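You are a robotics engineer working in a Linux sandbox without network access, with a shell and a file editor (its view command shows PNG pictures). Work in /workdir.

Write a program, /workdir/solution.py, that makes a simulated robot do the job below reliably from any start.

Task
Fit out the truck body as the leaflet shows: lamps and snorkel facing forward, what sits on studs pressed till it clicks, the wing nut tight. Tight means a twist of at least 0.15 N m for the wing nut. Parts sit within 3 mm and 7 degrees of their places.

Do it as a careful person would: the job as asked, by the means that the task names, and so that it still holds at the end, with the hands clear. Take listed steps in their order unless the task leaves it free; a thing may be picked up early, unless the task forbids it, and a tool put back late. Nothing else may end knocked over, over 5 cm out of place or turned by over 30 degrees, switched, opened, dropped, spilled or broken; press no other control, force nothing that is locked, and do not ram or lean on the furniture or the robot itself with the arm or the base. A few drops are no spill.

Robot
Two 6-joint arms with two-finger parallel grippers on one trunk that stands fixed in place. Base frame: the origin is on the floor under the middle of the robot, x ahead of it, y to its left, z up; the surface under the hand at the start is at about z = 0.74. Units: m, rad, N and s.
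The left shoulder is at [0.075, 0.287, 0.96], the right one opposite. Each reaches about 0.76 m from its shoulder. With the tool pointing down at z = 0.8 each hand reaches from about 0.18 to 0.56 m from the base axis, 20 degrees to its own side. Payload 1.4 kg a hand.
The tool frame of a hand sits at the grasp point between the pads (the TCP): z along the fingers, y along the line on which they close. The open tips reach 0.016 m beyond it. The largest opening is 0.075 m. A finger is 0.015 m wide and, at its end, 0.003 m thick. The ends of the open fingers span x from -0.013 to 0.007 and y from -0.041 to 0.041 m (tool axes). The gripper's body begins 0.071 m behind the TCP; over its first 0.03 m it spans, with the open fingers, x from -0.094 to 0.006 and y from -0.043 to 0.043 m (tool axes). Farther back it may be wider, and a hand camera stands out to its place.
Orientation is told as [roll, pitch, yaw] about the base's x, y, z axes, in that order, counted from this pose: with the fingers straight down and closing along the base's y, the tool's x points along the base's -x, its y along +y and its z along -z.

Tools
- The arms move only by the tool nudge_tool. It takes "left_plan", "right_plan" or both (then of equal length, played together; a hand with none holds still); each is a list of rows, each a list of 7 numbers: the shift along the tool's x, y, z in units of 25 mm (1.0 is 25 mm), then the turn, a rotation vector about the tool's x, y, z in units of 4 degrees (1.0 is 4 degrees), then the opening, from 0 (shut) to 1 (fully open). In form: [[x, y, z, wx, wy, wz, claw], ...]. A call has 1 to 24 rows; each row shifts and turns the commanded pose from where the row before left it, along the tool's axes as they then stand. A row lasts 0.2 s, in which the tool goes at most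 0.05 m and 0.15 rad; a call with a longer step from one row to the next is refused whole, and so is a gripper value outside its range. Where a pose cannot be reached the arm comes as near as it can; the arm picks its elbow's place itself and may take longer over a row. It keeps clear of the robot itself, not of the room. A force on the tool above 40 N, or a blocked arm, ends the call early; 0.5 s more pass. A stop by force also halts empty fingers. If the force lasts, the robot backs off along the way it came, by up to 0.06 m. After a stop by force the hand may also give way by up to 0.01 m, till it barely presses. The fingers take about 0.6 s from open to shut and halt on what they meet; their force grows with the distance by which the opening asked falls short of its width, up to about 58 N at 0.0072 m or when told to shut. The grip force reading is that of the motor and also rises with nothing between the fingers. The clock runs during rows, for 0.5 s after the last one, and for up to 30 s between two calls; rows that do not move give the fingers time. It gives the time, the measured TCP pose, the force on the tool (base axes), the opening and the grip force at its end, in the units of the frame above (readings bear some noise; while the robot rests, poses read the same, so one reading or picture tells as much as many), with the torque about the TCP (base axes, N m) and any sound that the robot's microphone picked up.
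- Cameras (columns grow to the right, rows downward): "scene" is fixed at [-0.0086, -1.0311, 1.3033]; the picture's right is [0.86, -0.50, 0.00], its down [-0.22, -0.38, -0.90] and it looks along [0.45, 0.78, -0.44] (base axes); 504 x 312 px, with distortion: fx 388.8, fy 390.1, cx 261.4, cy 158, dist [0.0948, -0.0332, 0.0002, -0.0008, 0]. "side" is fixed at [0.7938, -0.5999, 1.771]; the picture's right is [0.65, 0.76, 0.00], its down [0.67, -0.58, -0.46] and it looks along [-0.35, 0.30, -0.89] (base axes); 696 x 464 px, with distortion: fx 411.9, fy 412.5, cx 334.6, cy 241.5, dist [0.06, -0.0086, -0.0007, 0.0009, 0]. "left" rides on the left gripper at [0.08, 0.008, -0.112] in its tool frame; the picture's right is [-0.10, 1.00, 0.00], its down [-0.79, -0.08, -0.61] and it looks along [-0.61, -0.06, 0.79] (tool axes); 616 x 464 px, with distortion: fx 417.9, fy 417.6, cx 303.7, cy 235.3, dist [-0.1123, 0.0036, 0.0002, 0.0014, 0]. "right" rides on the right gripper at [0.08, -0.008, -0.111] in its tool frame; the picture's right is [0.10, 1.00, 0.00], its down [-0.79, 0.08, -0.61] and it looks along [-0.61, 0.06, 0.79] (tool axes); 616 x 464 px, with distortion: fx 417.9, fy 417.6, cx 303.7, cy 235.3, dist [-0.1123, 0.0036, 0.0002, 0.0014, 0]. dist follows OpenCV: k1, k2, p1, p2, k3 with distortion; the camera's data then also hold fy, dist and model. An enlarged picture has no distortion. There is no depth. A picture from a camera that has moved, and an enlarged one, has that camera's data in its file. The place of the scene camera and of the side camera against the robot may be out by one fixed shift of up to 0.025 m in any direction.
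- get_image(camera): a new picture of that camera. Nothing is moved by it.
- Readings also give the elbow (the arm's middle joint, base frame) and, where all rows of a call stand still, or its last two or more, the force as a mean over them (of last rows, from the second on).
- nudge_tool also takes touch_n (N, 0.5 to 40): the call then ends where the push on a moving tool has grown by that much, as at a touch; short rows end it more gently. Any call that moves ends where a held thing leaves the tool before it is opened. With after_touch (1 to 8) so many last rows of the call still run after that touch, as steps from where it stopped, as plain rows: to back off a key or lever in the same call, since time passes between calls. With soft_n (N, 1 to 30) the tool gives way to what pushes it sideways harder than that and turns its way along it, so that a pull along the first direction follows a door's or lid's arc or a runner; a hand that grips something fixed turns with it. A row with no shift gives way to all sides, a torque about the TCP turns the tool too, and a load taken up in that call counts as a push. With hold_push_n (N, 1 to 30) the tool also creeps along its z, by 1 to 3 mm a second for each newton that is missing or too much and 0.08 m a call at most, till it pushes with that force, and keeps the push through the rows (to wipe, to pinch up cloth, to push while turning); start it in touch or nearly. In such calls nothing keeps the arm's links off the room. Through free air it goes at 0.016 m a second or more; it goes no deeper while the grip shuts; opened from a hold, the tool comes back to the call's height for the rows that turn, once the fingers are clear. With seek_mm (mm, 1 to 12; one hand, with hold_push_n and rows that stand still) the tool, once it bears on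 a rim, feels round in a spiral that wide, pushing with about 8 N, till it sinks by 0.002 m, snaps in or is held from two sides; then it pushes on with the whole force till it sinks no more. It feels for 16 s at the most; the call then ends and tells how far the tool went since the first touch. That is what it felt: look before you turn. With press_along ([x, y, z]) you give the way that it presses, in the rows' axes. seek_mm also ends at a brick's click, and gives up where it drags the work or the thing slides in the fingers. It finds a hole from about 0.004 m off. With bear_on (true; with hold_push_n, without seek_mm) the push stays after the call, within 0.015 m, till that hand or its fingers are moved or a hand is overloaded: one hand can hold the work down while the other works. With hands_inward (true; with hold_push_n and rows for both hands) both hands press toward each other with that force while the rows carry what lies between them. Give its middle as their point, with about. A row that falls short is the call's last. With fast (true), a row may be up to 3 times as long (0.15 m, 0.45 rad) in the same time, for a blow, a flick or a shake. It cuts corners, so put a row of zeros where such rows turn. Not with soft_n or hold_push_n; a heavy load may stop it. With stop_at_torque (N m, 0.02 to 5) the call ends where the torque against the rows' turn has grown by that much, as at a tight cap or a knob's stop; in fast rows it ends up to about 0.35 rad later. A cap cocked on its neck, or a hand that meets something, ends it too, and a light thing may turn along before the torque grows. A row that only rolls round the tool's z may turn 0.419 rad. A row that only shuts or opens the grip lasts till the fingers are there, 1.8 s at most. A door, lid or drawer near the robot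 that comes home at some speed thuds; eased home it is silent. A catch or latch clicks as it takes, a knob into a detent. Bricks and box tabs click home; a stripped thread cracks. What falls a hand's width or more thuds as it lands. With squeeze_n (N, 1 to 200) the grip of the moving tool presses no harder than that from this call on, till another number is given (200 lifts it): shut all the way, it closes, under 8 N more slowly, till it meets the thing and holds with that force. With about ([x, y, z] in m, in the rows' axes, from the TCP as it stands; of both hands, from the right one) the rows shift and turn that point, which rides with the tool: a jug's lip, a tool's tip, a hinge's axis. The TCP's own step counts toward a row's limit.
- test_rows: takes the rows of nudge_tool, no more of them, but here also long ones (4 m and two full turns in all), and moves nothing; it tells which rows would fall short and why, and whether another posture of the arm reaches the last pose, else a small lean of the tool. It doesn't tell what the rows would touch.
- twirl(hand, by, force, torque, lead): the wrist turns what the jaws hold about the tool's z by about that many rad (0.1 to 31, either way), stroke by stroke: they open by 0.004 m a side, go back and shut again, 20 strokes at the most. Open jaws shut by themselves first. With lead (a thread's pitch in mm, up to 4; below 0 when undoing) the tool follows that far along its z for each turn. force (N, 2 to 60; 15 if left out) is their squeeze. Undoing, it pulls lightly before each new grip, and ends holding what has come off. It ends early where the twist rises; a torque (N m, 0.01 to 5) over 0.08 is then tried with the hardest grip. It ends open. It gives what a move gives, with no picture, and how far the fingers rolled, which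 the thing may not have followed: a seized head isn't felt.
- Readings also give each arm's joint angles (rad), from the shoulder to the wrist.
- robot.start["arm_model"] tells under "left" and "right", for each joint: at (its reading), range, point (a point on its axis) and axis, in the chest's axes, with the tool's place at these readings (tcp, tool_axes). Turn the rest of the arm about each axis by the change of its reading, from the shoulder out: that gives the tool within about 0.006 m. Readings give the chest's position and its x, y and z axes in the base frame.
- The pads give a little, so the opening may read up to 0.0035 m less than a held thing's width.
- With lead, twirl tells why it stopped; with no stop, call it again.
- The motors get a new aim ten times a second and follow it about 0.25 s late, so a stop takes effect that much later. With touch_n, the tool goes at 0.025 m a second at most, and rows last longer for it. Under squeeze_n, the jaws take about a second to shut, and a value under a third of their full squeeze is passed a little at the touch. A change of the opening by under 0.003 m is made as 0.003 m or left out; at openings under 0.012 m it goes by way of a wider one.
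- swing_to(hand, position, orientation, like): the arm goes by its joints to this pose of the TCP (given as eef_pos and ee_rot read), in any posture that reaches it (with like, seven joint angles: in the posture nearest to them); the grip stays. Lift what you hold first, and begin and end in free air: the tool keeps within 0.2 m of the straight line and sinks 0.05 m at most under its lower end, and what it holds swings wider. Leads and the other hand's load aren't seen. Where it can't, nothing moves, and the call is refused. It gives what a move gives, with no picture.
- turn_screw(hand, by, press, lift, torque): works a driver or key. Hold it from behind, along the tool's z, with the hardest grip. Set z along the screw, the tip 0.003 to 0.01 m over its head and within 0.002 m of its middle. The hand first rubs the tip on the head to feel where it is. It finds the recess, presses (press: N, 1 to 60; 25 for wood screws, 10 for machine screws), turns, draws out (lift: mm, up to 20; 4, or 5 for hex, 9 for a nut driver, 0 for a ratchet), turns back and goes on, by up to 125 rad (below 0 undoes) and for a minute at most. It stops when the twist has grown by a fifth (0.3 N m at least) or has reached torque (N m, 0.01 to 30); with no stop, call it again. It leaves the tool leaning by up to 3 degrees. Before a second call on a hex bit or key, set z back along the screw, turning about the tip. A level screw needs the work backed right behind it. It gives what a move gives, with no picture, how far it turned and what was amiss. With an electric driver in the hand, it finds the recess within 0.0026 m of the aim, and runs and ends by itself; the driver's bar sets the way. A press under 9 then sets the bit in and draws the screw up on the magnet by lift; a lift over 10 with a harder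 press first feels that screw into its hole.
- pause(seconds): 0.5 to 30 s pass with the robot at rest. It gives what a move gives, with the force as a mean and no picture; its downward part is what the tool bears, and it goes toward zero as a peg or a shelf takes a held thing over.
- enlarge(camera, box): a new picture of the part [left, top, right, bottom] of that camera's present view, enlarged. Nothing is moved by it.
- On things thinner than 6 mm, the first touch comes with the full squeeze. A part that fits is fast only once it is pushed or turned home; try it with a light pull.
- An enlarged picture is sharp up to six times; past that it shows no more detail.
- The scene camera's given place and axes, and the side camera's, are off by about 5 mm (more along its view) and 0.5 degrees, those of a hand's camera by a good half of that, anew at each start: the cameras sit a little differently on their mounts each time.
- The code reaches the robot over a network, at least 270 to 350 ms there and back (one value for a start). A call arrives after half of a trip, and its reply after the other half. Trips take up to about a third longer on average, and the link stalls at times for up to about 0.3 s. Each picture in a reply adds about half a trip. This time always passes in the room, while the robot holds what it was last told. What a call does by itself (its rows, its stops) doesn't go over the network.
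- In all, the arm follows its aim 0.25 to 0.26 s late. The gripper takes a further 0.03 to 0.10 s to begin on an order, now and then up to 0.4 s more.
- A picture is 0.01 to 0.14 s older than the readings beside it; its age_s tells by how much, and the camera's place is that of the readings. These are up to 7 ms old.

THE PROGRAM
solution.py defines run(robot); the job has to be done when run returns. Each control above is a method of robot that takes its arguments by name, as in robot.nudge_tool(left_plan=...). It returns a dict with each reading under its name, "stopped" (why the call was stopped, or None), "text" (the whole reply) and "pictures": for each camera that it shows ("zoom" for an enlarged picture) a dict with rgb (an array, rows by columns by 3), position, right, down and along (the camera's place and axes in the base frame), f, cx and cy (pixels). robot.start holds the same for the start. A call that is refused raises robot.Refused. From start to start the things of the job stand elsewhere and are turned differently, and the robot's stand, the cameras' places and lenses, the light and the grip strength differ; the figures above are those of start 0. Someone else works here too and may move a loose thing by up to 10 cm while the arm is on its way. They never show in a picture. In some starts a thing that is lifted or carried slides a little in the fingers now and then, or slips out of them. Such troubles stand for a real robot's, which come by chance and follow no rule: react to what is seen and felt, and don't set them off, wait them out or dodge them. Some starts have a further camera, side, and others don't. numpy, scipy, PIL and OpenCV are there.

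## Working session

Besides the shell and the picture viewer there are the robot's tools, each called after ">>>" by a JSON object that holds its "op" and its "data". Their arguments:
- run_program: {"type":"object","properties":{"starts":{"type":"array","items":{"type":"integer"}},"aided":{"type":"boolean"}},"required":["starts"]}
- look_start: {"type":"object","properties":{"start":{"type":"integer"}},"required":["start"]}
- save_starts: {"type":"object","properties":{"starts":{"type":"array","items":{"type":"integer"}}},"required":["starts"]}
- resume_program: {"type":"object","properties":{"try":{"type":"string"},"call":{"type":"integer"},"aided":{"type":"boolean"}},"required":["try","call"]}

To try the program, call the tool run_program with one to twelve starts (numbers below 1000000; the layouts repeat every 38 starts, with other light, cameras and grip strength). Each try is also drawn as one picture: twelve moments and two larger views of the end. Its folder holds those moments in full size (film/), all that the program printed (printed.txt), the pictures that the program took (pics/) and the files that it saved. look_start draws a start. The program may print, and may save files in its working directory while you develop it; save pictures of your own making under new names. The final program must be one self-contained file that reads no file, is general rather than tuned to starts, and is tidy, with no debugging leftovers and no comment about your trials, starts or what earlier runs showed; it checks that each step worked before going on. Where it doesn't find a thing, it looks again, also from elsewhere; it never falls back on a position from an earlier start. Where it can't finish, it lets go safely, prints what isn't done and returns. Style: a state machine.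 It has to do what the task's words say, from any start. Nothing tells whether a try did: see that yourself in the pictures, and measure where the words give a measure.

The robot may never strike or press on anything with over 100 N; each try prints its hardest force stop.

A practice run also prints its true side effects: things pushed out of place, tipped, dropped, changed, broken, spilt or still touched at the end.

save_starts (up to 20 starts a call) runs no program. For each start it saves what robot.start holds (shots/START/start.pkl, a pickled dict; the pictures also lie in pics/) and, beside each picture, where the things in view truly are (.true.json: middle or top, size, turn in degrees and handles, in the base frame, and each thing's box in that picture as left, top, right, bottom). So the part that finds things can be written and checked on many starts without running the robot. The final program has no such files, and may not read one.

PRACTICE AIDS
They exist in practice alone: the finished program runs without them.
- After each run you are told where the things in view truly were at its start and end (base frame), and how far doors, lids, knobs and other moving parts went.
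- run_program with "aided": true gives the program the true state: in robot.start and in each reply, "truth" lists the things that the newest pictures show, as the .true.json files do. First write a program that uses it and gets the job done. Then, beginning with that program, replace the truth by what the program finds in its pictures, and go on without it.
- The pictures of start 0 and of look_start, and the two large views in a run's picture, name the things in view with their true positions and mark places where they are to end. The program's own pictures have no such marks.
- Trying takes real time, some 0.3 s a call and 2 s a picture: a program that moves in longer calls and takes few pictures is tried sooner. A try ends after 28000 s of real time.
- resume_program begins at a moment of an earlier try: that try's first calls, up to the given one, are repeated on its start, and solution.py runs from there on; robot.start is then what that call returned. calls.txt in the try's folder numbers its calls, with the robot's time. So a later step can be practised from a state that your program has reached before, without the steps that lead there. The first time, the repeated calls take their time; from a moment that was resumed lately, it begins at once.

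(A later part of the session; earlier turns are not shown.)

```bash
cd /workdir; wc -l src/*.py; ls runs | tail -10; cat src/k_job.py
```

```text
   192 src/a_geometry.py
   213 src/b_shapes.py
   392 src/c_vision.py
   203 src/d_arm.py
   214 src/e_parts.py
   388 src/f_world.py
   278 src/g_motion.py
   337 src/h_survey.py
   337 src/i_plan.py
   389 src/j_hands.py
   222 src/k_job.py
  3165 total
057_start87
057_start88
058_start103
058_start125
058_start67
058_start69
058_start70
058_start71
058_start73
058_start75


# ---------------------------------------------------------------- the job, as a state machine: each state returns the next

PATIENCE = 8  # troubles after which a step is given up


class Job:
    def __init__(self, robot, world):
        self.world, self.driver = world, Driver(robot, world)
        self.surveyor, self.planner = Surveyor(self.driver), Planner(world)
        self.hands = Handler(self.surveyor)
        self.steps, self.fitted, self.failures = list(JOB), {}, collections.Counter()
        self.step = self.move = self.aim = self.berth = None
        self.heard = np.inf  # the clicks that there had been when the present part came to its base
        self.chores, self.trail = [], []  # things to be put aside, and where the truck has been

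    def run(self, state):
        while state is not None:
            try:
                state = state()
            except Trouble as trouble:
                log('TROUBLE', state.__name__, trouble)  # dev
                state = self.note(trouble)

    def note(self, trouble):
        """Keeps in mind what went wrong, so that the next try differs."""
        if isinstance(trouble, Astray):
            self.world.lose(trouble.thing)
        elif self.aim is not None:
            self.planner.shunned.append((self.move.arm, self.aim @ self.move.grasp.tool))
        self.failures[self.step] += 0.5 if isinstance(trouble, Astray) else 1
        self.aim = None
        return self.recover if self.failures[self.step] < 2 * PATIENCE else self.finish

    @property
    def truck(self):
        if not self.world.named('truck'):
            raise Trouble('the truck was not found')
        return self.world.named('truck')[0]

    @property
    def clicked(self):
        return self.driver.clicks > self.heard

    def due(self, step):
        below = {'nut': 'tyre'}.get(step.name, step.base)
        ready = below == 'truck' or any(done.name == below for done in self.fitted)
        return ready and step not in self.fitted and self.failures[step] < PATIENCE

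    def survey(self):
        self.surveyor.survey()
        for thing in self.world.things:
            thing.home = thing.pose
        return self.choose

    def choose(self):
        keep(self)  # dev
        left = [step for step in self.steps if self.due(step)]
        if not left:
            return self.tidy
        self.step = 'berth'
        if self.berth is None and self.failures[self.step] < PATIENCE:
            ahead = [step for step in self.steps[self.steps.index(left[0]):] if step not in self.fitted]
            self.berth, self.chores = self.planner.berth(self.truck, ahead, 1 + self.failures[left[0]] / 2)
            log('BERTH', self.truck.pose[:2, 3], self.berth[:2, 3], [thing.name for thing in self.chores])  # dev
        if self.berth is not None and (self.chores or apart(self.truck.pose, self.berth, 0.02, 6 * DEG)):
            return self.clear
        self.step, self.planner.reserved = left[0], []
        things = [thing for thing in self.world.named(self.step.name) if thing not in self.fitted.values()]
        if not things or not self.world.named(self.step.base):
            raise Trouble(f'no {self.step.name} was found')
        if self.step.name == 'nut' and on_post(things[0], self.truck):
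            return self.screw
        self.move = self.planner.bring(things, seats_of(self.step), self.world.named(self.step.base)[0])
        return self.fetch

    def clear(self):
        """Takes the next thing out of the truck's way, or else goes on to tow it."""
        self.planner.reserved = self.planner.lane(self.truck, self.berth)
        if not self.chores:
            return self.tow
        thing = self.chores.pop(0)
        self.planner.stubborn[thing] += 1
        self.move = self.planner.aside(thing, self.berth)
        return self.fetch

    def tow(self):
        self.move = move = self.planner.tow(self.truck, self.berth)
        self.aim, self.berth = move.thing.pose, None
        self.trail += [move.thing.pose] * (self.step != 'tidy')
        self.driver.park(self.driver.other(move.arm))
        self.hands.take(move.arm, move.thing, move.grasp)
        self.hands.tow(move.arm, move.thing, move.place)
        return self.choose

    def fetch(self):
        move = self.move
        rise = 0.02 + (move.thing.parent is not None) * move.thing.kind.entry * MM
        self.world.relabel(move.thing, move.twin)
        self.aim = move.thing.pose
        self.hands.take(move.arm, move.thing, move.grasp)
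        move.origin = move.thing.pose if move.thing.parent is None else None
        self.hands.lift(move.arm, move.thing, move.grasp, rise)
        return self.put_down if move.base is None else self.fit

    def put_down(self):
        self.aim = self.move.place
        if not self.hands.put_down(self.move.arm, self.move.place, self.move.grasp.rough):
            self.planner.refused.append((self.move.thing.solid, self.move.place))
            raise Trouble(f'something is in the way of the {self.move.thing.name}')
        self.planner.stubborn[self.move.thing] = 0
        return self.choose

    def fit(self):
        """Sets the held part on its studs and presses it, or lowers it into its holder, and lets go."""
        arm, thing, base, seat = self.move.arm, self.move.thing, self.move.base, self.move.place
        log('FIT', thing.name, arm.hand, 'lean', lean(base.pose @ seat @ inv(thing.local)) / DEG, 'q', arm.posture(base.pose @ seat @ inv(thing.local))[0])  # dev
        self.aim = base.pose @ seat
        self.hands.approach(arm, base, seat)
        self.heard = self.driver.clicks
        for attempt in range(7):
            done = self.hands.enter(arm, base, seat, attempt)
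            if done and not self.clicked and thing.name not in ('rack', 'nut'):
                done = self.hands.sink(arm, base, seat) if thing.kind.crown is None else self.hands.press(arm, thing.foot) or self.hands.seated(arm, base, seat)
            if done or self.clicked:
                log('ENTERED', thing.name, attempt)  # dev
                return self.leave
            self.hands.withdraw(arm, base, seat)
        raise Trouble(f'the {thing.name} did not go into its place')

    def leave(self):
        if self.move.arm.held is not None:
            self.hands.ease(self.move.arm)
            self.hands.release(self.move.arm, self.move.base)
        return self.check

    def check(self):
        """Sees that a part sits in its place, and presses it with the fingertips if it has not clicked yet."""
        arm, thing, base, seat = self.move.arm, self.move.thing, self.move.base, self.move.place
        self.aim = None
        for _ in range(4):
            seen = self.hands.sees(arm, thing, (2, 4))
            if seen is False and self.surveyor.has_shifted(self.truck, False):
                seen = self.hands.sees(arm, thing, (2, 4))
            beside, above, tilt = thing.misfit(base.pose @ seat)
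            log('LEFT', thing.name, seen, self.clicked, step_of(inv(seat) @ thing.local) * UNITS, truly(thing))  # dev
            if not self.clicked and seen is False:
                raise Astray(thing)
            if thing.name == 'nut' and on_post(thing, base):
                return self.screw
            if not self.clicked and (beside > 4 * MM or tilt > 12 * DEG or (thing.kind.crown is None and above > 4 * MM)):
                raise Trouble(f'the {thing.name} does not sit in its place')
            if self.clicked or thing.kind.crown is None:
                self.world.fuse(base, thing, seat, inv(spread_of(0.6, (0.5, 0.5, 0.5 if thing.kind.folds < 3 else 90))))
                self.fitted[self.step], self.heard, self.berth = thing, np.inf, None if thing.name == 'tyre' else self.berth
                return self.choose
            arm, tool = self.planner.poke(thing)
            self.hands.poke(arm, thing, tool)
            self.planner.shunned.append((arm, thing.pose @ tool))
        raise Trouble(f'the {thing.name} did not click')

    def screw(self):
        """Turns the nut that sits on its post till it is tight."""
        nut, truck = self.world.named('nut')[0], self.truck
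        cost, arm, tool, angle = self.planner.strokes(truck.pose @ seats_of(self.step)[0], self.world.obstacles(nut))
        log('SCREW', cost, arm.hand, 'lean', lean(tool) / DEG, 'stroke', angle / DEG)  # dev
        keep(self, 'nut')  # dev
        if not np.isfinite(cost):
            raise Trouble('no hand can turn the nut')
        self.planner.shunned.append((arm, tool))
        self.hands.screw(arm, nut, inv(truck.pose) @ tool, angle)
        self.fitted[self.step] = nut
        return self.choose

    def recover(self):
        if self.clicked and self.move.arm.held is not None:
            return self.leave
        for arm in self.world.arms.values():
            self.hands.retreat(arm)
            if arm.held is not None:
                self.hands.put_down(arm, self.planner.way_out(self.move), self.move.grasp.rough, True)
        if self.clicked:
            return self.check
        self.heard, self.berth = np.inf, None
        return self.search

    def search(self):
        if self.surveyor.missing():
            self.surveyor.search()
        return self.choose

    def tidy(self):
        """Brings the truck, and then the pallet, back to where they stood."""
        self.step, truck = 'tidy', self.truck
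        if apart(truck.pose, truck.home, 0.038, 20 * DEG) and self.failures[self.step] < PATIENCE:
            berths = sorted((shift(way * 0.015 * X) @ truck.home for way in (-1, 0, 1)), key=lambda berth: abs(berth[0, 3] - 0.52))
            self.trail = [berth for berth in self.trail if apart(berth, truck.pose, 0.03, 10 * DEG) and apart(berth, truck.home, 0.03, 10 * DEG)]
            self.berth = min(berths + self.trail, key=lambda berth: len(self.planner.in_lane(truck, berth)))
            self.chores = self.planner.in_lane(truck, self.berth)
            return self.clear
        self.planner.reserved = []
        for pallet in self.world.named('pallet'):
            if all(apart(pallet.pose, home, 0.04, 26 * DEG) for home in pallet.home @ pallet.kind.twins):
                self.move = self.planner.homeward(pallet)
                return self.fetch
        return self.finish

    def finish(self):
        """Lets go, takes the hands clear and tells what is not done."""
        for arm in self.world.arms.values():
            with contextlib.suppress(Trouble):
                if arm.held is not None:
                    self.hands.release(arm, None)
                self.driver.park(arm)
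        undone = [step.name for step in self.steps if step not in self.fitted]
        print('Not fitted: ' + ', '.join(undone) if undone else 'Everything is fitted.')


def run(robot):
    job = Job(robot, World(robot.start))
    job.run(job.survey)
```

```bash
cd /workdir; cat src/j_hands.py
```

```text
# ---------------------------------------------------------------- taking, leaving and fitting things

TOUCH = 3.0   # N, with which a thing is set down or slid about
PRESS = 24.0  # N, with which it is pressed home
TOW = 7.5     # N, with which the truck slides
HEAVIEST = 6  # N, more than any part weighs
TIGHT = 0.45  # N m, at which the wrist finds the nut tight, whatever its own friction takes
STROKES = 22  # more half turns than its thread is long
LONGEST_TOW = np.array([0.025, 0.025, 0, 0, 0, 0.12])  # how much further the hand may aim when the truck lags


def winding(start, tool):
    """How far a tool has been wound on clockwise from a pose."""
    return (heading_of(start) - heading_of(tool) + 1) % (2 * np.pi) - 1


class Handler:
    def __init__(self, surveyor):
        self.surveyor, self.driver, self.world, self.random = surveyor, surveyor.driver, surveyor.world, surveyor.random

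    def go(self, arm, *tools):
        """Travels to the first of some tool poses that is within reach."""
        postures, margins = arm.posture(np.array(tools))
        good = np.flatnonzero((margins > 0.03) | (margins == margins.max()) & (margins > 0))
        if not len(good):
            raise Trouble(f'the {arm.hand} arm cannot reach there')
        self.driver.travel(arm, postures[good[0]])

    def watch(self, arm, things, *zoom):
        return self.surveyor.look(self.world.cameras[arm.hand], things, *zoom)

    def sees(self, arm, thing, leeway):
        """Whether the hand's camera shows a thing where it should be, or within some leeway (mm, degrees). None if it is hidden."""
        things = [thing] + ([thing.parent] if isinstance(thing.parent, Thing) else [])
        seen = self.watch(arm, things, thing.middle, max(1.5 * thing.solid.radius, 0.03), thing).get(thing)
        if seen is False:
            self.world.doubt(thing, spread_about(thing.pose, thing.middle, *leeway))
            seen = self.watch(arm, things, thing.middle, 1.5 * thing.solid.radius + 0.02).get(thing)
        return seen

    def confirm(self, arm, thing, leeway=((3, 3, 0.5), (1, 1, 8))):
        if self.sees(arm, thing, leeway) is False:
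            raise Astray(thing)

    def opening_for(self, thing, grasp):
        """As wide as the neighbours allow."""
        widers = np.array([6, 9, 13, 18, 24]) * MM
        rooms = clearance(sweeps(thing.pose @ grasp.tool, grasp.width + widers), self.world.obstacles(), TABLE_Z - MM, 0.01)
        return np.clip(grasp.width + widers[(rooms + 0.05 * widers).argmax()], 0.013, OPEN)

    def take(self, arm, thing, grasp):
        """Shuts the fingers on a thing."""
        def goal(back):
            return thing.pose @ grasp.tool @ shift(-back * Z)
        log('TAKE', thing.name, arm.hand, grasp.pinch.point, grasp.pinch.axis, 'lean', lean(goal(0)) / DEG, 'q', arm.posture(goal(0))[0])  # dev
        opening = self.opening_for(thing, grasp)
        self.driver.grip(arm, min(opening, arm.opening))
        self.go(arm, goal(BACK_OFF), goal(0.03), goal(0.022))
        self.driver.grip(arm, opening)
        self.watch(arm, self.world.things)
        self.confirm(arm, thing)
        if thing.name == 'snorkel':
            self.surveyor.check_facing(self.world.cameras[arm.hand], thing)
        for back, within, pace in ((0.017, 1.5 * MM, 0.008), (0, 0.8 * MM, 0.005)):
            self.driver.glide(arm, goal(back), pace=pace)
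            self.confirm(arm, thing)
            self.driver.settle(arm, goal(back), yardstick(arm.pose, [carry(arm.pose, 0.012 * Z)], tilt=0.02), within * (1 + (thing.name == 'truck')), 5)
        if grasp.pinch.skims:
            self.land(arm, carry(arm.pose, 0.016 * Z), (placed(arm.pose, hand_balls(arm.width)) @ (0, 0, 1, -1)).min() - thing.bottom)
        self.driver.grip(arm, 0)
        log('  shut', arm.width / MM, 'of', grasp.width / MM, self.driver.reply[arm.hand + '_finger_force'], step_of(inv(goal(0)) @ arm.pose) * UNITS)  # dev
        if not (arm.width > 1.5 * MM if grasp.rough else -min(4.5 * MM, 0.7 * grasp.width) < arm.width - grasp.width < 3 * MM):
            self.world.doubt(thing, lying_spread(thing.solid, thing.pose, 5, 10))
            raise Trouble(f'the fingers missed the {thing.name}')
        arm.hold = arm.width

    def lift(self, arm, thing, grasp, height):
        """Lifts what the fingers have shut on, and sees how it lies in them."""
        start, base = arm.pose, thing.parent
        self.world.hand_over(thing, arm)
        arm.held = thing
        if not grasp.rough:
            about = adjoint(inv(thing.local) @ shift(carry(thing.local, np.multiply(grasp.pinch.point, MM))))
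            self.world.doubt(thing, about @ spread_of((0.5, 3, 0.5), (3, 2, 3)) @ about.T)
            self.world.fuse(arm, thing, inv(grasp.tool), inv(about @ spread_of((100, 0.4, 100), (4, 90, 4)) @ about.T))
        self.driver.glide(arm, shift(height * Z) @ start, free=False)
        if arm.force[2] < -HEAVIEST:
            self.driver.glide(arm, start, free=False)
            self.release(arm, base)
            raise Trouble(f'the {thing.name} does not come off')
        if not grasp.rough:
            self.check_hold(arm)
        log('  in hand', step_of(thing.local @ grasp.tool) * UNITS, np.sqrt(np.diag(self.world.spread_between(arm, thing))) * UNITS)  # dev

    def check_hold(self, arm):
        if arm.emptied or self.sees(arm, arm.held, (3, 8)) is False:
            raise Trouble(f'the {arm.held.name} is not in the fingers as it should be')

    def release(self, arm, parent):
        thing, arm.held = arm.held, None
        self.world.hand_over(thing, parent)
        self.world.doubt(thing, spread_of(1.2, 1.5))
        self.back_off(arm)

    def back_off(self, arm):
        self.driver.grip(arm, max(arm.width + 8 * MM, 0.013))
        self.driver.glide(arm, arm.pose @ shift(-BACK_OFF * Z), free=False)

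    def tow(self, arm, truck, goal):
        """Slides the truck to a pose by the wall that the fingers have shut on."""
        hold, lead = inv(truck.pose) @ arm.pose, np.zeros(6)
        way = unit(goal[:3, 3] - truck.pose[:3, 3])
        for place in list(slide(truck.pose, goal, 0.015)) + [goal] * 2:
            q, before = arm.posture(displaced(place, lead) @ hold)[0], arm.pose
            aim = q + arm.leads(q, np.sign(q - arm.q)) + self.driver.offsets(arm, TOW * way, truck.pose[:3, 3])
            self.driver.bear(arm, np.linspace(arm.aim, aim, 6)[1:])
            turn = heading_of(arm.pose @ inv(before))
            truck.local = shift((arm.pose - before)[:3, 3] * (1, 1, 0) + before[:3, 3]) @ pose(rot_z(turn)) @ shift(-before[:3, 3]) @ truck.local
            self.world.doubt(truck, spread_about(truck.pose, arm.pose[:3, 3], (2, 2, 0.2), (0.2, 0.2, 1.5)))
            if arm.emptied:
                raise Trouble('the truck has slipped out of the fingers')
            self.watch(arm, [truck])
            miss = np.r_[(place - truck.pose)[:2, 3], 0, 0, 0, heading_of(place @ inv(truck.pose))]
            lead = (lead + 0.5 * miss).clip(-LONGEST_TOW, LONGEST_TOW)
            log('  tow', miss * UNITS, lead * UNITS, arm.force, truly(truck))  # dev
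            if apart(truck.pose, place, 0.035, 12 * DEG):
                raise Trouble('the truck does not follow the hand')
            if not apart(truck.pose, goal, 0.004, 1.5 * DEG):
                break
        self.ease(arm)
        self.back_off(arm)
        self.world.lay(truck, self.world.cameras[arm.hand])
        self.confirm(arm, truck)

    def bearings(self, arm, point):
        """How a point on the hand moves for a turn of the shoulder that lowers it, of the trunk, and of the wrist as it slides on."""
        points, axes, _ = chain(arm.hand, arm.q)
        ways = np.cross(axes, point - points)
        wrist = np.sign(ways[3, 2])
        return ways[1], ways[0], wrist * (ways[3] - ways[1] * ways[3, 2] / ways[1, 2]), wrist

    def land(self, arm, point, drop, force=TOUCH):
        """Lowers a point on the hand by the shoulder till it bears on something."""
        shoulder = np.eye(6)[1]
        start = arm.q + arm.leads(arm.q, shoulder)
        touch = start - shoulder * max(drop, 0) / self.bearings(arm, point)[0][2]
        push = self.driver.offsets(arm, -force * Z, point)
        self.driver.bear(arm, [start, touch] + [touch + share * push for share in (0.25, 0.5, 0.75, 1, 1)])

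    def ease(self, arm):
        """Takes all force off what the hand touches."""
        rest = arm.q + arm.leads(arm.q, 0)
        self.driver.play(arm, np.linspace(arm.aim, rest, 3 + int(np.abs(rest - arm.aim).max() / 0.05))[1:])

    def put_down(self, arm, place, rough, insist=False):
        """Leaves the held thing at a pose on the table. False, and still holding it, if it does not get down there."""
        thing = arm.held

        def goal(height):
            return shift(height * Z) @ place @ inv(thing.local)
        log('PUT', thing.name, place[:3, 3], 'lean', lean(goal(0)) / DEG)  # dev
        self.go(arm, goal(0.04), goal(0.02))
        self.watch(arm, [one for one in self.world.things if one is not thing])
        if not rough:
            self.sees(arm, thing, (4, 12))
        if arm.emptied:
            raise Trouble(f'the {thing.name} has slipped out of the fingers')
        self.driver.glide(arm, goal(0.005 + 0.004 * rough), pace=0.007)
        self.driver.settle(arm, goal(0.005 + 0.004 * rough), yardstick(arm.pose, [thing.middle], 0.3 * np.eye(3), 0.05), 1.2 * MM, 3)
        floor = carry(place, thing.solid.corners)[:, 2].min()
        self.land(arm, carry(arm.pose, 0.01 * Z), thing.bottom - floor, 2)
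        log('  landed', (carry(thing.pose, thing.solid.corners)[:, 2].min() - TABLE_Z) / MM, step_of(inv(place) @ thing.pose) * UNITS)  # dev
        self.ease(arm)
        if not (rough or insist) and thing.bottom > floor + 6 * MM:
            return False
        self.release(arm, None)
        self.world.lay(thing, self.world.cameras[arm.hand], floor)
        self.confirm(arm, thing, ((6, 6, 0.3), (1, 1, 20)))
        return True

    def retreat(self, arm):
        """Gets a hand out into free air. What has slipped from it is lost."""
        if arm.held is not None and arm.emptied:
            self.world.lose(arm.held)
            arm.held = None
        if self.driver.room(arm, arm.q[None], self.driver.bulk(arm), self.world.obstacles(arm), False)[0] < 0.01:
            self.ease(arm)
            if arm.held is None and arm.opening == 0:
                self.driver.grip(arm, max(arm.width + 8 * MM, 0.013))
            ways = [shift(0.025 * Z) @ arm.pose, arm.pose @ shift(-0.03 * Z)]
            self.driver.glide(arm, ways[arm.held is None], free=False)

    # -------- on the truck

    def study(self, arm):
        """Looks closely at the held thing and at what is on the truck."""
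        thing, truck = arm.held, self.world.named('truck')[0]
        things = [one for one in self.world.things if one is thing or one.rides_on(truck)]
        middle = carry(thing.pose, thing.solid.middle * (1, 1, 0.3))
        if self.watch(arm, things, middle, max(1.4 * thing.solid.radius, 0.05)).get(thing) is False:
            self.check_hold(arm)

    def approach(self, arm, base, seat):
        """Brings the held thing over its seat, and makes sure of it and of the truck."""
        thing, truck = arm.held, self.world.named('truck')[0]
        self.world.doubt(truck, lying_spread(truck.solid, truck.pose, 0.4, 0.1, 0))
        for _ in range(2):
            tool = base.pose @ shift(thing.kind.entry * MM * Z) @ seat @ inv(thing.local)
            self.go(arm, *[shift(height * Z) @ tool for height in (0.04, 0.03, 0.02, 0.012)])
            self.world.doubt(thing, spread_of(0.3, 0.5))
            seen = self.watch(arm, self.world.things)
            if any(seen[one] for one in seen if one.rides_on(truck)) or not self.surveyor.has_shifted(truck, seen.get(truck) is False):
                break
        self.check_hold(arm)

    def hover(self, arm, base, seat, short, above=3.5 * MM):
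        """Brings the held thing to where the shoulder alone will lower it onto its studs, or some way short of them."""
        thing = arm.held
        for attempt in range(4):
            down, _, onward, _ = self.bearings(arm, thing.foot)
            way = down / down[2]
            goal = shift(above * way - short * unit(onward)) @ base.pose @ shift(thing.kind.entry * MM * Z) @ seat @ inv(thing.local)
            rows = yardstick(arm.pose, thing.kind.feet(thing.pose), np.eye(3) - np.outer(way, Z) + 0.2 * np.outer(Z, Z), 0.025)
            miss = norm(rows @ step_of(inv(arm.pose) @ goal))
            log('  hover', miss / MM, step_of(inv(base.pose @ seat) @ thing.pose) * UNITS, np.sqrt(np.diag(self.world.spread_between(base, thing))) * UNITS)  # dev
            if attempt and miss < (0.6 + 0.3 * attempt) * MM:
                return
            if gap(arm.pose, goal)[0] > 6 * MM and attempt < 2:
                self.driver.glide(arm, goal, pace=0.007)
            else:
                self.driver.settle(arm, goal, rows, 0.6 * MM, 5)
            self.study(arm)

    def feel(self, arm, centre, reach):
        """Sweeps the held thing from side to side on top of its studs, creeping on. True once it has dropped onto them or is held by them."""
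        point = first = arm.held.foot
        drag, urge, swing, caught = 0.35 * TOUCH, 0.014, reach + 1.5 * MM, 0
        for side in SIDES * 6:
            _, sideways, onward, wrist = self.bearings(arm, point)
            across, q = side * unit(sideways), arm.q.copy()
            q[0] += side * ((centre - point) @ across + swing) / norm(sideways)
            q[3] += wrist * urge
            lead = self.driver.offsets(arm, drag * across, point).clip((-1, -1, -1, -1, -0.015, -0.01), (1, 1, 1, 1, 0.015, 0.01))
            aim = q + arm.leads(q, np.array([side, 1, 0, 0, 0, 0])) + lead + self.driver.offsets(arm, -TOUCH * Z, point)
            self.driver.bear(arm, [arm.aim + share * (aim - arm.aim) for share in (0.6, 0.75, 0.9, 1)])
            before, point = point, arm.held.foot
            log('   feel', (point - centre) @ unit(sideways) / MM, (point - centre) @ unit(onward) / MM, 'drag', drag, 'urge', urge / MM, 'sunk', (first - point)[2] / MM)  # dev
            caught = (caught + 1) * (drag > 0.65 * TOUCH and (point - before) @ across < 5 * MM)
            if first[2] - point[2] > 2.8 * MM or caught == 3:
                return True
            if (point - centre) @ unit(onward) > reach or abs((point - centre) @ across) > swing + 4 * MM:
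                break
            drag = np.clip(drag + 0.1 * (swing - (point - centre) @ across) / MM, 0, 0.8 * TOUCH)
            urge = np.clip(urge + 0.8 * (0.8 * MM - (point - before) @ unit(onward)) / norm(onward), -0.02, 0.06)
        return False

    def press(self, arm, point):
        """Pushes straight down on a point, harder and harder till there is a click, and eases off again."""
        rest, each = arm.q + arm.leads(arm.q, np.eye(6)[1]), self.driver.offsets(arm, -Z, point)
        forces = np.linspace(0, 1.35 * PRESS, 60)
        leads = norm(forward(arm.hand, rest + forces[:, None] * each)[:, :3, 3] - arm.read[:3, 3], axis=1)
        most, clicks = np.interp(LONGEST_LEAD, leads, forces), self.driver.clicks
        for forces in ((0.25, 0.5, 0.7, 0.85, 1, 1), (1.1, 1.2, 1.35, 1.35)):
            going = self.driver.play(arm, [rest + min(share * PRESS, most) * each for share in forces])
            log('  press', min(forces[-1] * PRESS, most), 'F', arm.force, 'clicks', self.driver.clicks - clicks)  # dev
            if self.driver.clicks > clicks or not going or most <= PRESS:
                break
        self.driver.play(arm, np.linspace(arm.aim, rest, 5)[1:])
        self.ease(arm)
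        return self.driver.clicks > clicks

    def sink(self, arm, base, seat):
        """Lowers a thing that has found its holder or post. False if it stays too high to be let go."""
        thing = arm.held
        for enough in (2, 3, 4, 5):
            height = (inv(base.pose @ seat) @ thing.pose)[2, 3]
            log('  sink', height / MM)  # dev
            if height < enough * MM:
                return True
            if height > 6 * MM:
                self.driver.glide(arm, shift(-(height - 3 * MM) * Z) @ arm.pose, pace=0.006, free=False)
            self.land(arm, thing.foot, min(height, 4 * MM))
        return height < 9 * MM

    def enter(self, arm, base, seat, attempt):
        """Sets the held thing on its studs, or in its holder, once. False if it stayed on top or went beside them."""
        thing, entry = arm.held, arm.held.kind.entry * MM

        def height():
            return (thing.foot - thing.kind.feet(base.pose @ seat).mean(0))[2]
        self.hover(arm, base, seat, (0, 1, 2, 0, 3, -1)[attempt % 6] * MM)
        self.land(arm, thing.foot, height() - entry)
        log('  landed', step_of(inv(base.pose @ seat) @ thing.pose) * UNITS, 'F', arm.force)  # dev
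        centre = thing.kind.feet(base.pose @ seat).mean(0)
        sunk = height() < entry - 3.2 * MM or self.feel(arm, centre, (2.5 + 0.3 * attempt) * MM) or height() < entry - 2.4 * MM
        return sunk and norm((thing.foot - centre)[:2]) < 5 * MM

    def seated(self, arm, base, seat):
        """Whether the camera shows the held thing some way down on its studs."""
        self.world.doubt(arm.held, spread_of(1, 2))
        self.study(arm)
        beside, above, tilt = arm.held.misfit(base.pose @ seat)
        log('  seated?', beside / MM, above / MM, tilt / DEG)  # dev
        return beside < 4 * MM and above < (arm.held.kind.entry - 2.2) * MM and tilt < 8 * DEG

    def withdraw(self, arm, base, seat):
        rise = (arm.held.kind.entry + 7) * MM - (inv(base.pose @ seat) @ arm.held.pose)[2, 3]
        self.ease(arm)
        self.driver.glide(arm, shift(max(rise, 5 * MM) * Z) @ arm.pose, free=False)
        self.driver.anchor(arm)
        self.world.doubt(arm.held, spread_of(0.3, 0.7))
        self.study(arm)

    def poke(self, arm, thing, tool):
        """Presses a thing that sits on its studs home with the shut fingertips."""
        def goal(height):
            return shift(height * Z) @ thing.pose @ tool
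        log('POKE', thing.name, arm.hand, 'lean', lean(goal(0)) / DEG)  # dev
        self.driver.grip(arm, 0)
        self.go(arm, goal(0.03), goal(0.02))
        self.watch(arm, self.world.things)
        self.driver.glide(arm, goal(0.005), pace=0.006)
        self.sees(arm, thing, (1, 2))
        tip = carry(arm.pose, 0.016 * Z)
        self.driver.settle(arm, goal(0.004), yardstick(arm.pose, [tip], np.diag((1, 1, 0.2))), 1.0 * MM, 5)
        self.land(arm, carry(arm.pose, 0.016 * Z), (arm.pose - goal(0))[2, 3] + 1.5 * MM)
        self.press(arm, carry(arm.pose, 0.016 * Z))
        self.world.doubt(thing, spread_of(1, 1))
        self.driver.glide(arm, shift(0.025 * Z) @ arm.pose, free=False)

    def stroke(self, arm, tool, post, angle, push):
        """Turns the nut by an angle, in two halves. False if it resists."""
        for done in (0, angle / 2):
            if arm.moment[2] > 0.8 * TIGHT or not self.driver.wind(arm, wound(tool, post, done), post, angle / 2, push, stop_at_torque=0.85 * TIGHT):
                return False
        return arm.moment[2] < 0.8 * TIGHT

    def tighten(self, arm, tool, post, angle):
        """Twists the nut on bit by bit to just past the end of a stroke. True once the wrist feels it stand firm."""
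        for _ in range(40):
            self.driver.wind(arm, arm.pose, post, (4 if abs(arm.moment[2]) > 0.4 * TIGHT else 6) * DEG)
            log('   tighten', 'M', arm.moment, 'F', arm.force, 'w', arm.width / MM, winding(tool, arm.pose) / DEG)  # dev
            if arm.moment[2] > TIGHT or arm.width < 3 * MM or winding(tool, arm.pose) > angle + 10 * DEG:
                break
        return arm.moment[2] > TIGHT and arm.width > 3 * MM

    def spot(self, arm, nut, height):
        """Sees how the nut is turned after a stroke: mostly it is in line with the fingers."""
        truck, seat = nut.parent, seats_of(JOB[-1])[0]
        for turn in heading_of(inv(truck.pose) @ arm.pose) + np.radians((105, 135, 165, 195, 225, 255)):
            self.world.put(nut, truck, pose(rot_z(turn), np.r_[seat[:2, 3], height]), spread_of((0.4, 0.4, 0.8), (1, 1, 12)))
            if self.sees(arm, nut, (1, 15)) is not False:
                return
        raise Astray(nut)

    def screw(self, arm, nut, start, angle):
        """Strokes the nut on by its hub, each time from the same pose on the truck. The shutting fingers line its wings up."""
        truck, seat = nut.parent, seats_of(JOB[-1])[0]

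        def tool():
            return shift(max(nut.misfit(truck.pose @ seat)[1] - 3 * MM, 0) * Z) @ truck.pose @ start
        self.driver.grip(arm, (WINGS.width + 7) * MM)
        self.go(arm, *[shift(height * Z) @ tool() for height in (0.045, 0.03, 0.022)])
        self.watch(arm, self.world.things)
        self.driver.glide(arm, shift(0.018 * Z) @ tool(), pace=0.008)
        self.confirm(arm, nut)
        self.driver.glide(arm, tool(), pace=0.005)
        for count in range(STROKES):
            self.sees(arm, nut, (2, 15))
            self.driver.settle(arm, tool(), yardstick(arm.pose, [carry(arm.pose, 0.012 * Z)], np.diag((1, 1, 0.9)), 0.008), 1.3 * MM, 3)
            post = carry(truck.pose, seat[:3, 3])
            self.driver.grip(arm, 0)
            width = arm.width  # dev
            free = self.stroke(arm, tool(), post, angle, TOUCH / (1 + count))
            log('  stroke', count, free, 'M', arm.moment, 'F', arm.force, 'w', width / MM, arm.width / MM, 'turned', (heading_of(start) - heading_of(inv(truck.pose) @ arm.pose)) / DEG % 360)  # dev
            tight = not free and self.tighten(arm, tool(), post, angle)
            self.ease(arm)
            self.driver.grip(arm, (WINGS.width + 7) * MM)
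            self.spot(arm, nut, max(nut.local[2, 3] - 0.5 * MM, seat[2, 3]))
            log('    nut', np.array(nut.misfit(truck.pose @ seat)) / (MM, MM, DEG), (heading_of(nut.local) - heading_of(inv(truck.pose) @ arm.pose)) / DEG % 180 - 90)  # dev
            self.driver.anchor(arm)
            if tight and nut.misfit(truck.pose @ seat)[1] < 3 * MM:
                keep(_LOG['job'], 'tight')  # dev
                return self.driver.glide(arm, shift(0.03 * Z) @ arm.pose, free=False)
            back = winding(tool(), arm.pose)
            self.driver.wind(arm, wound(tool(), post, back), post, -back)
        raise Trouble('the nut did not get tight')
```

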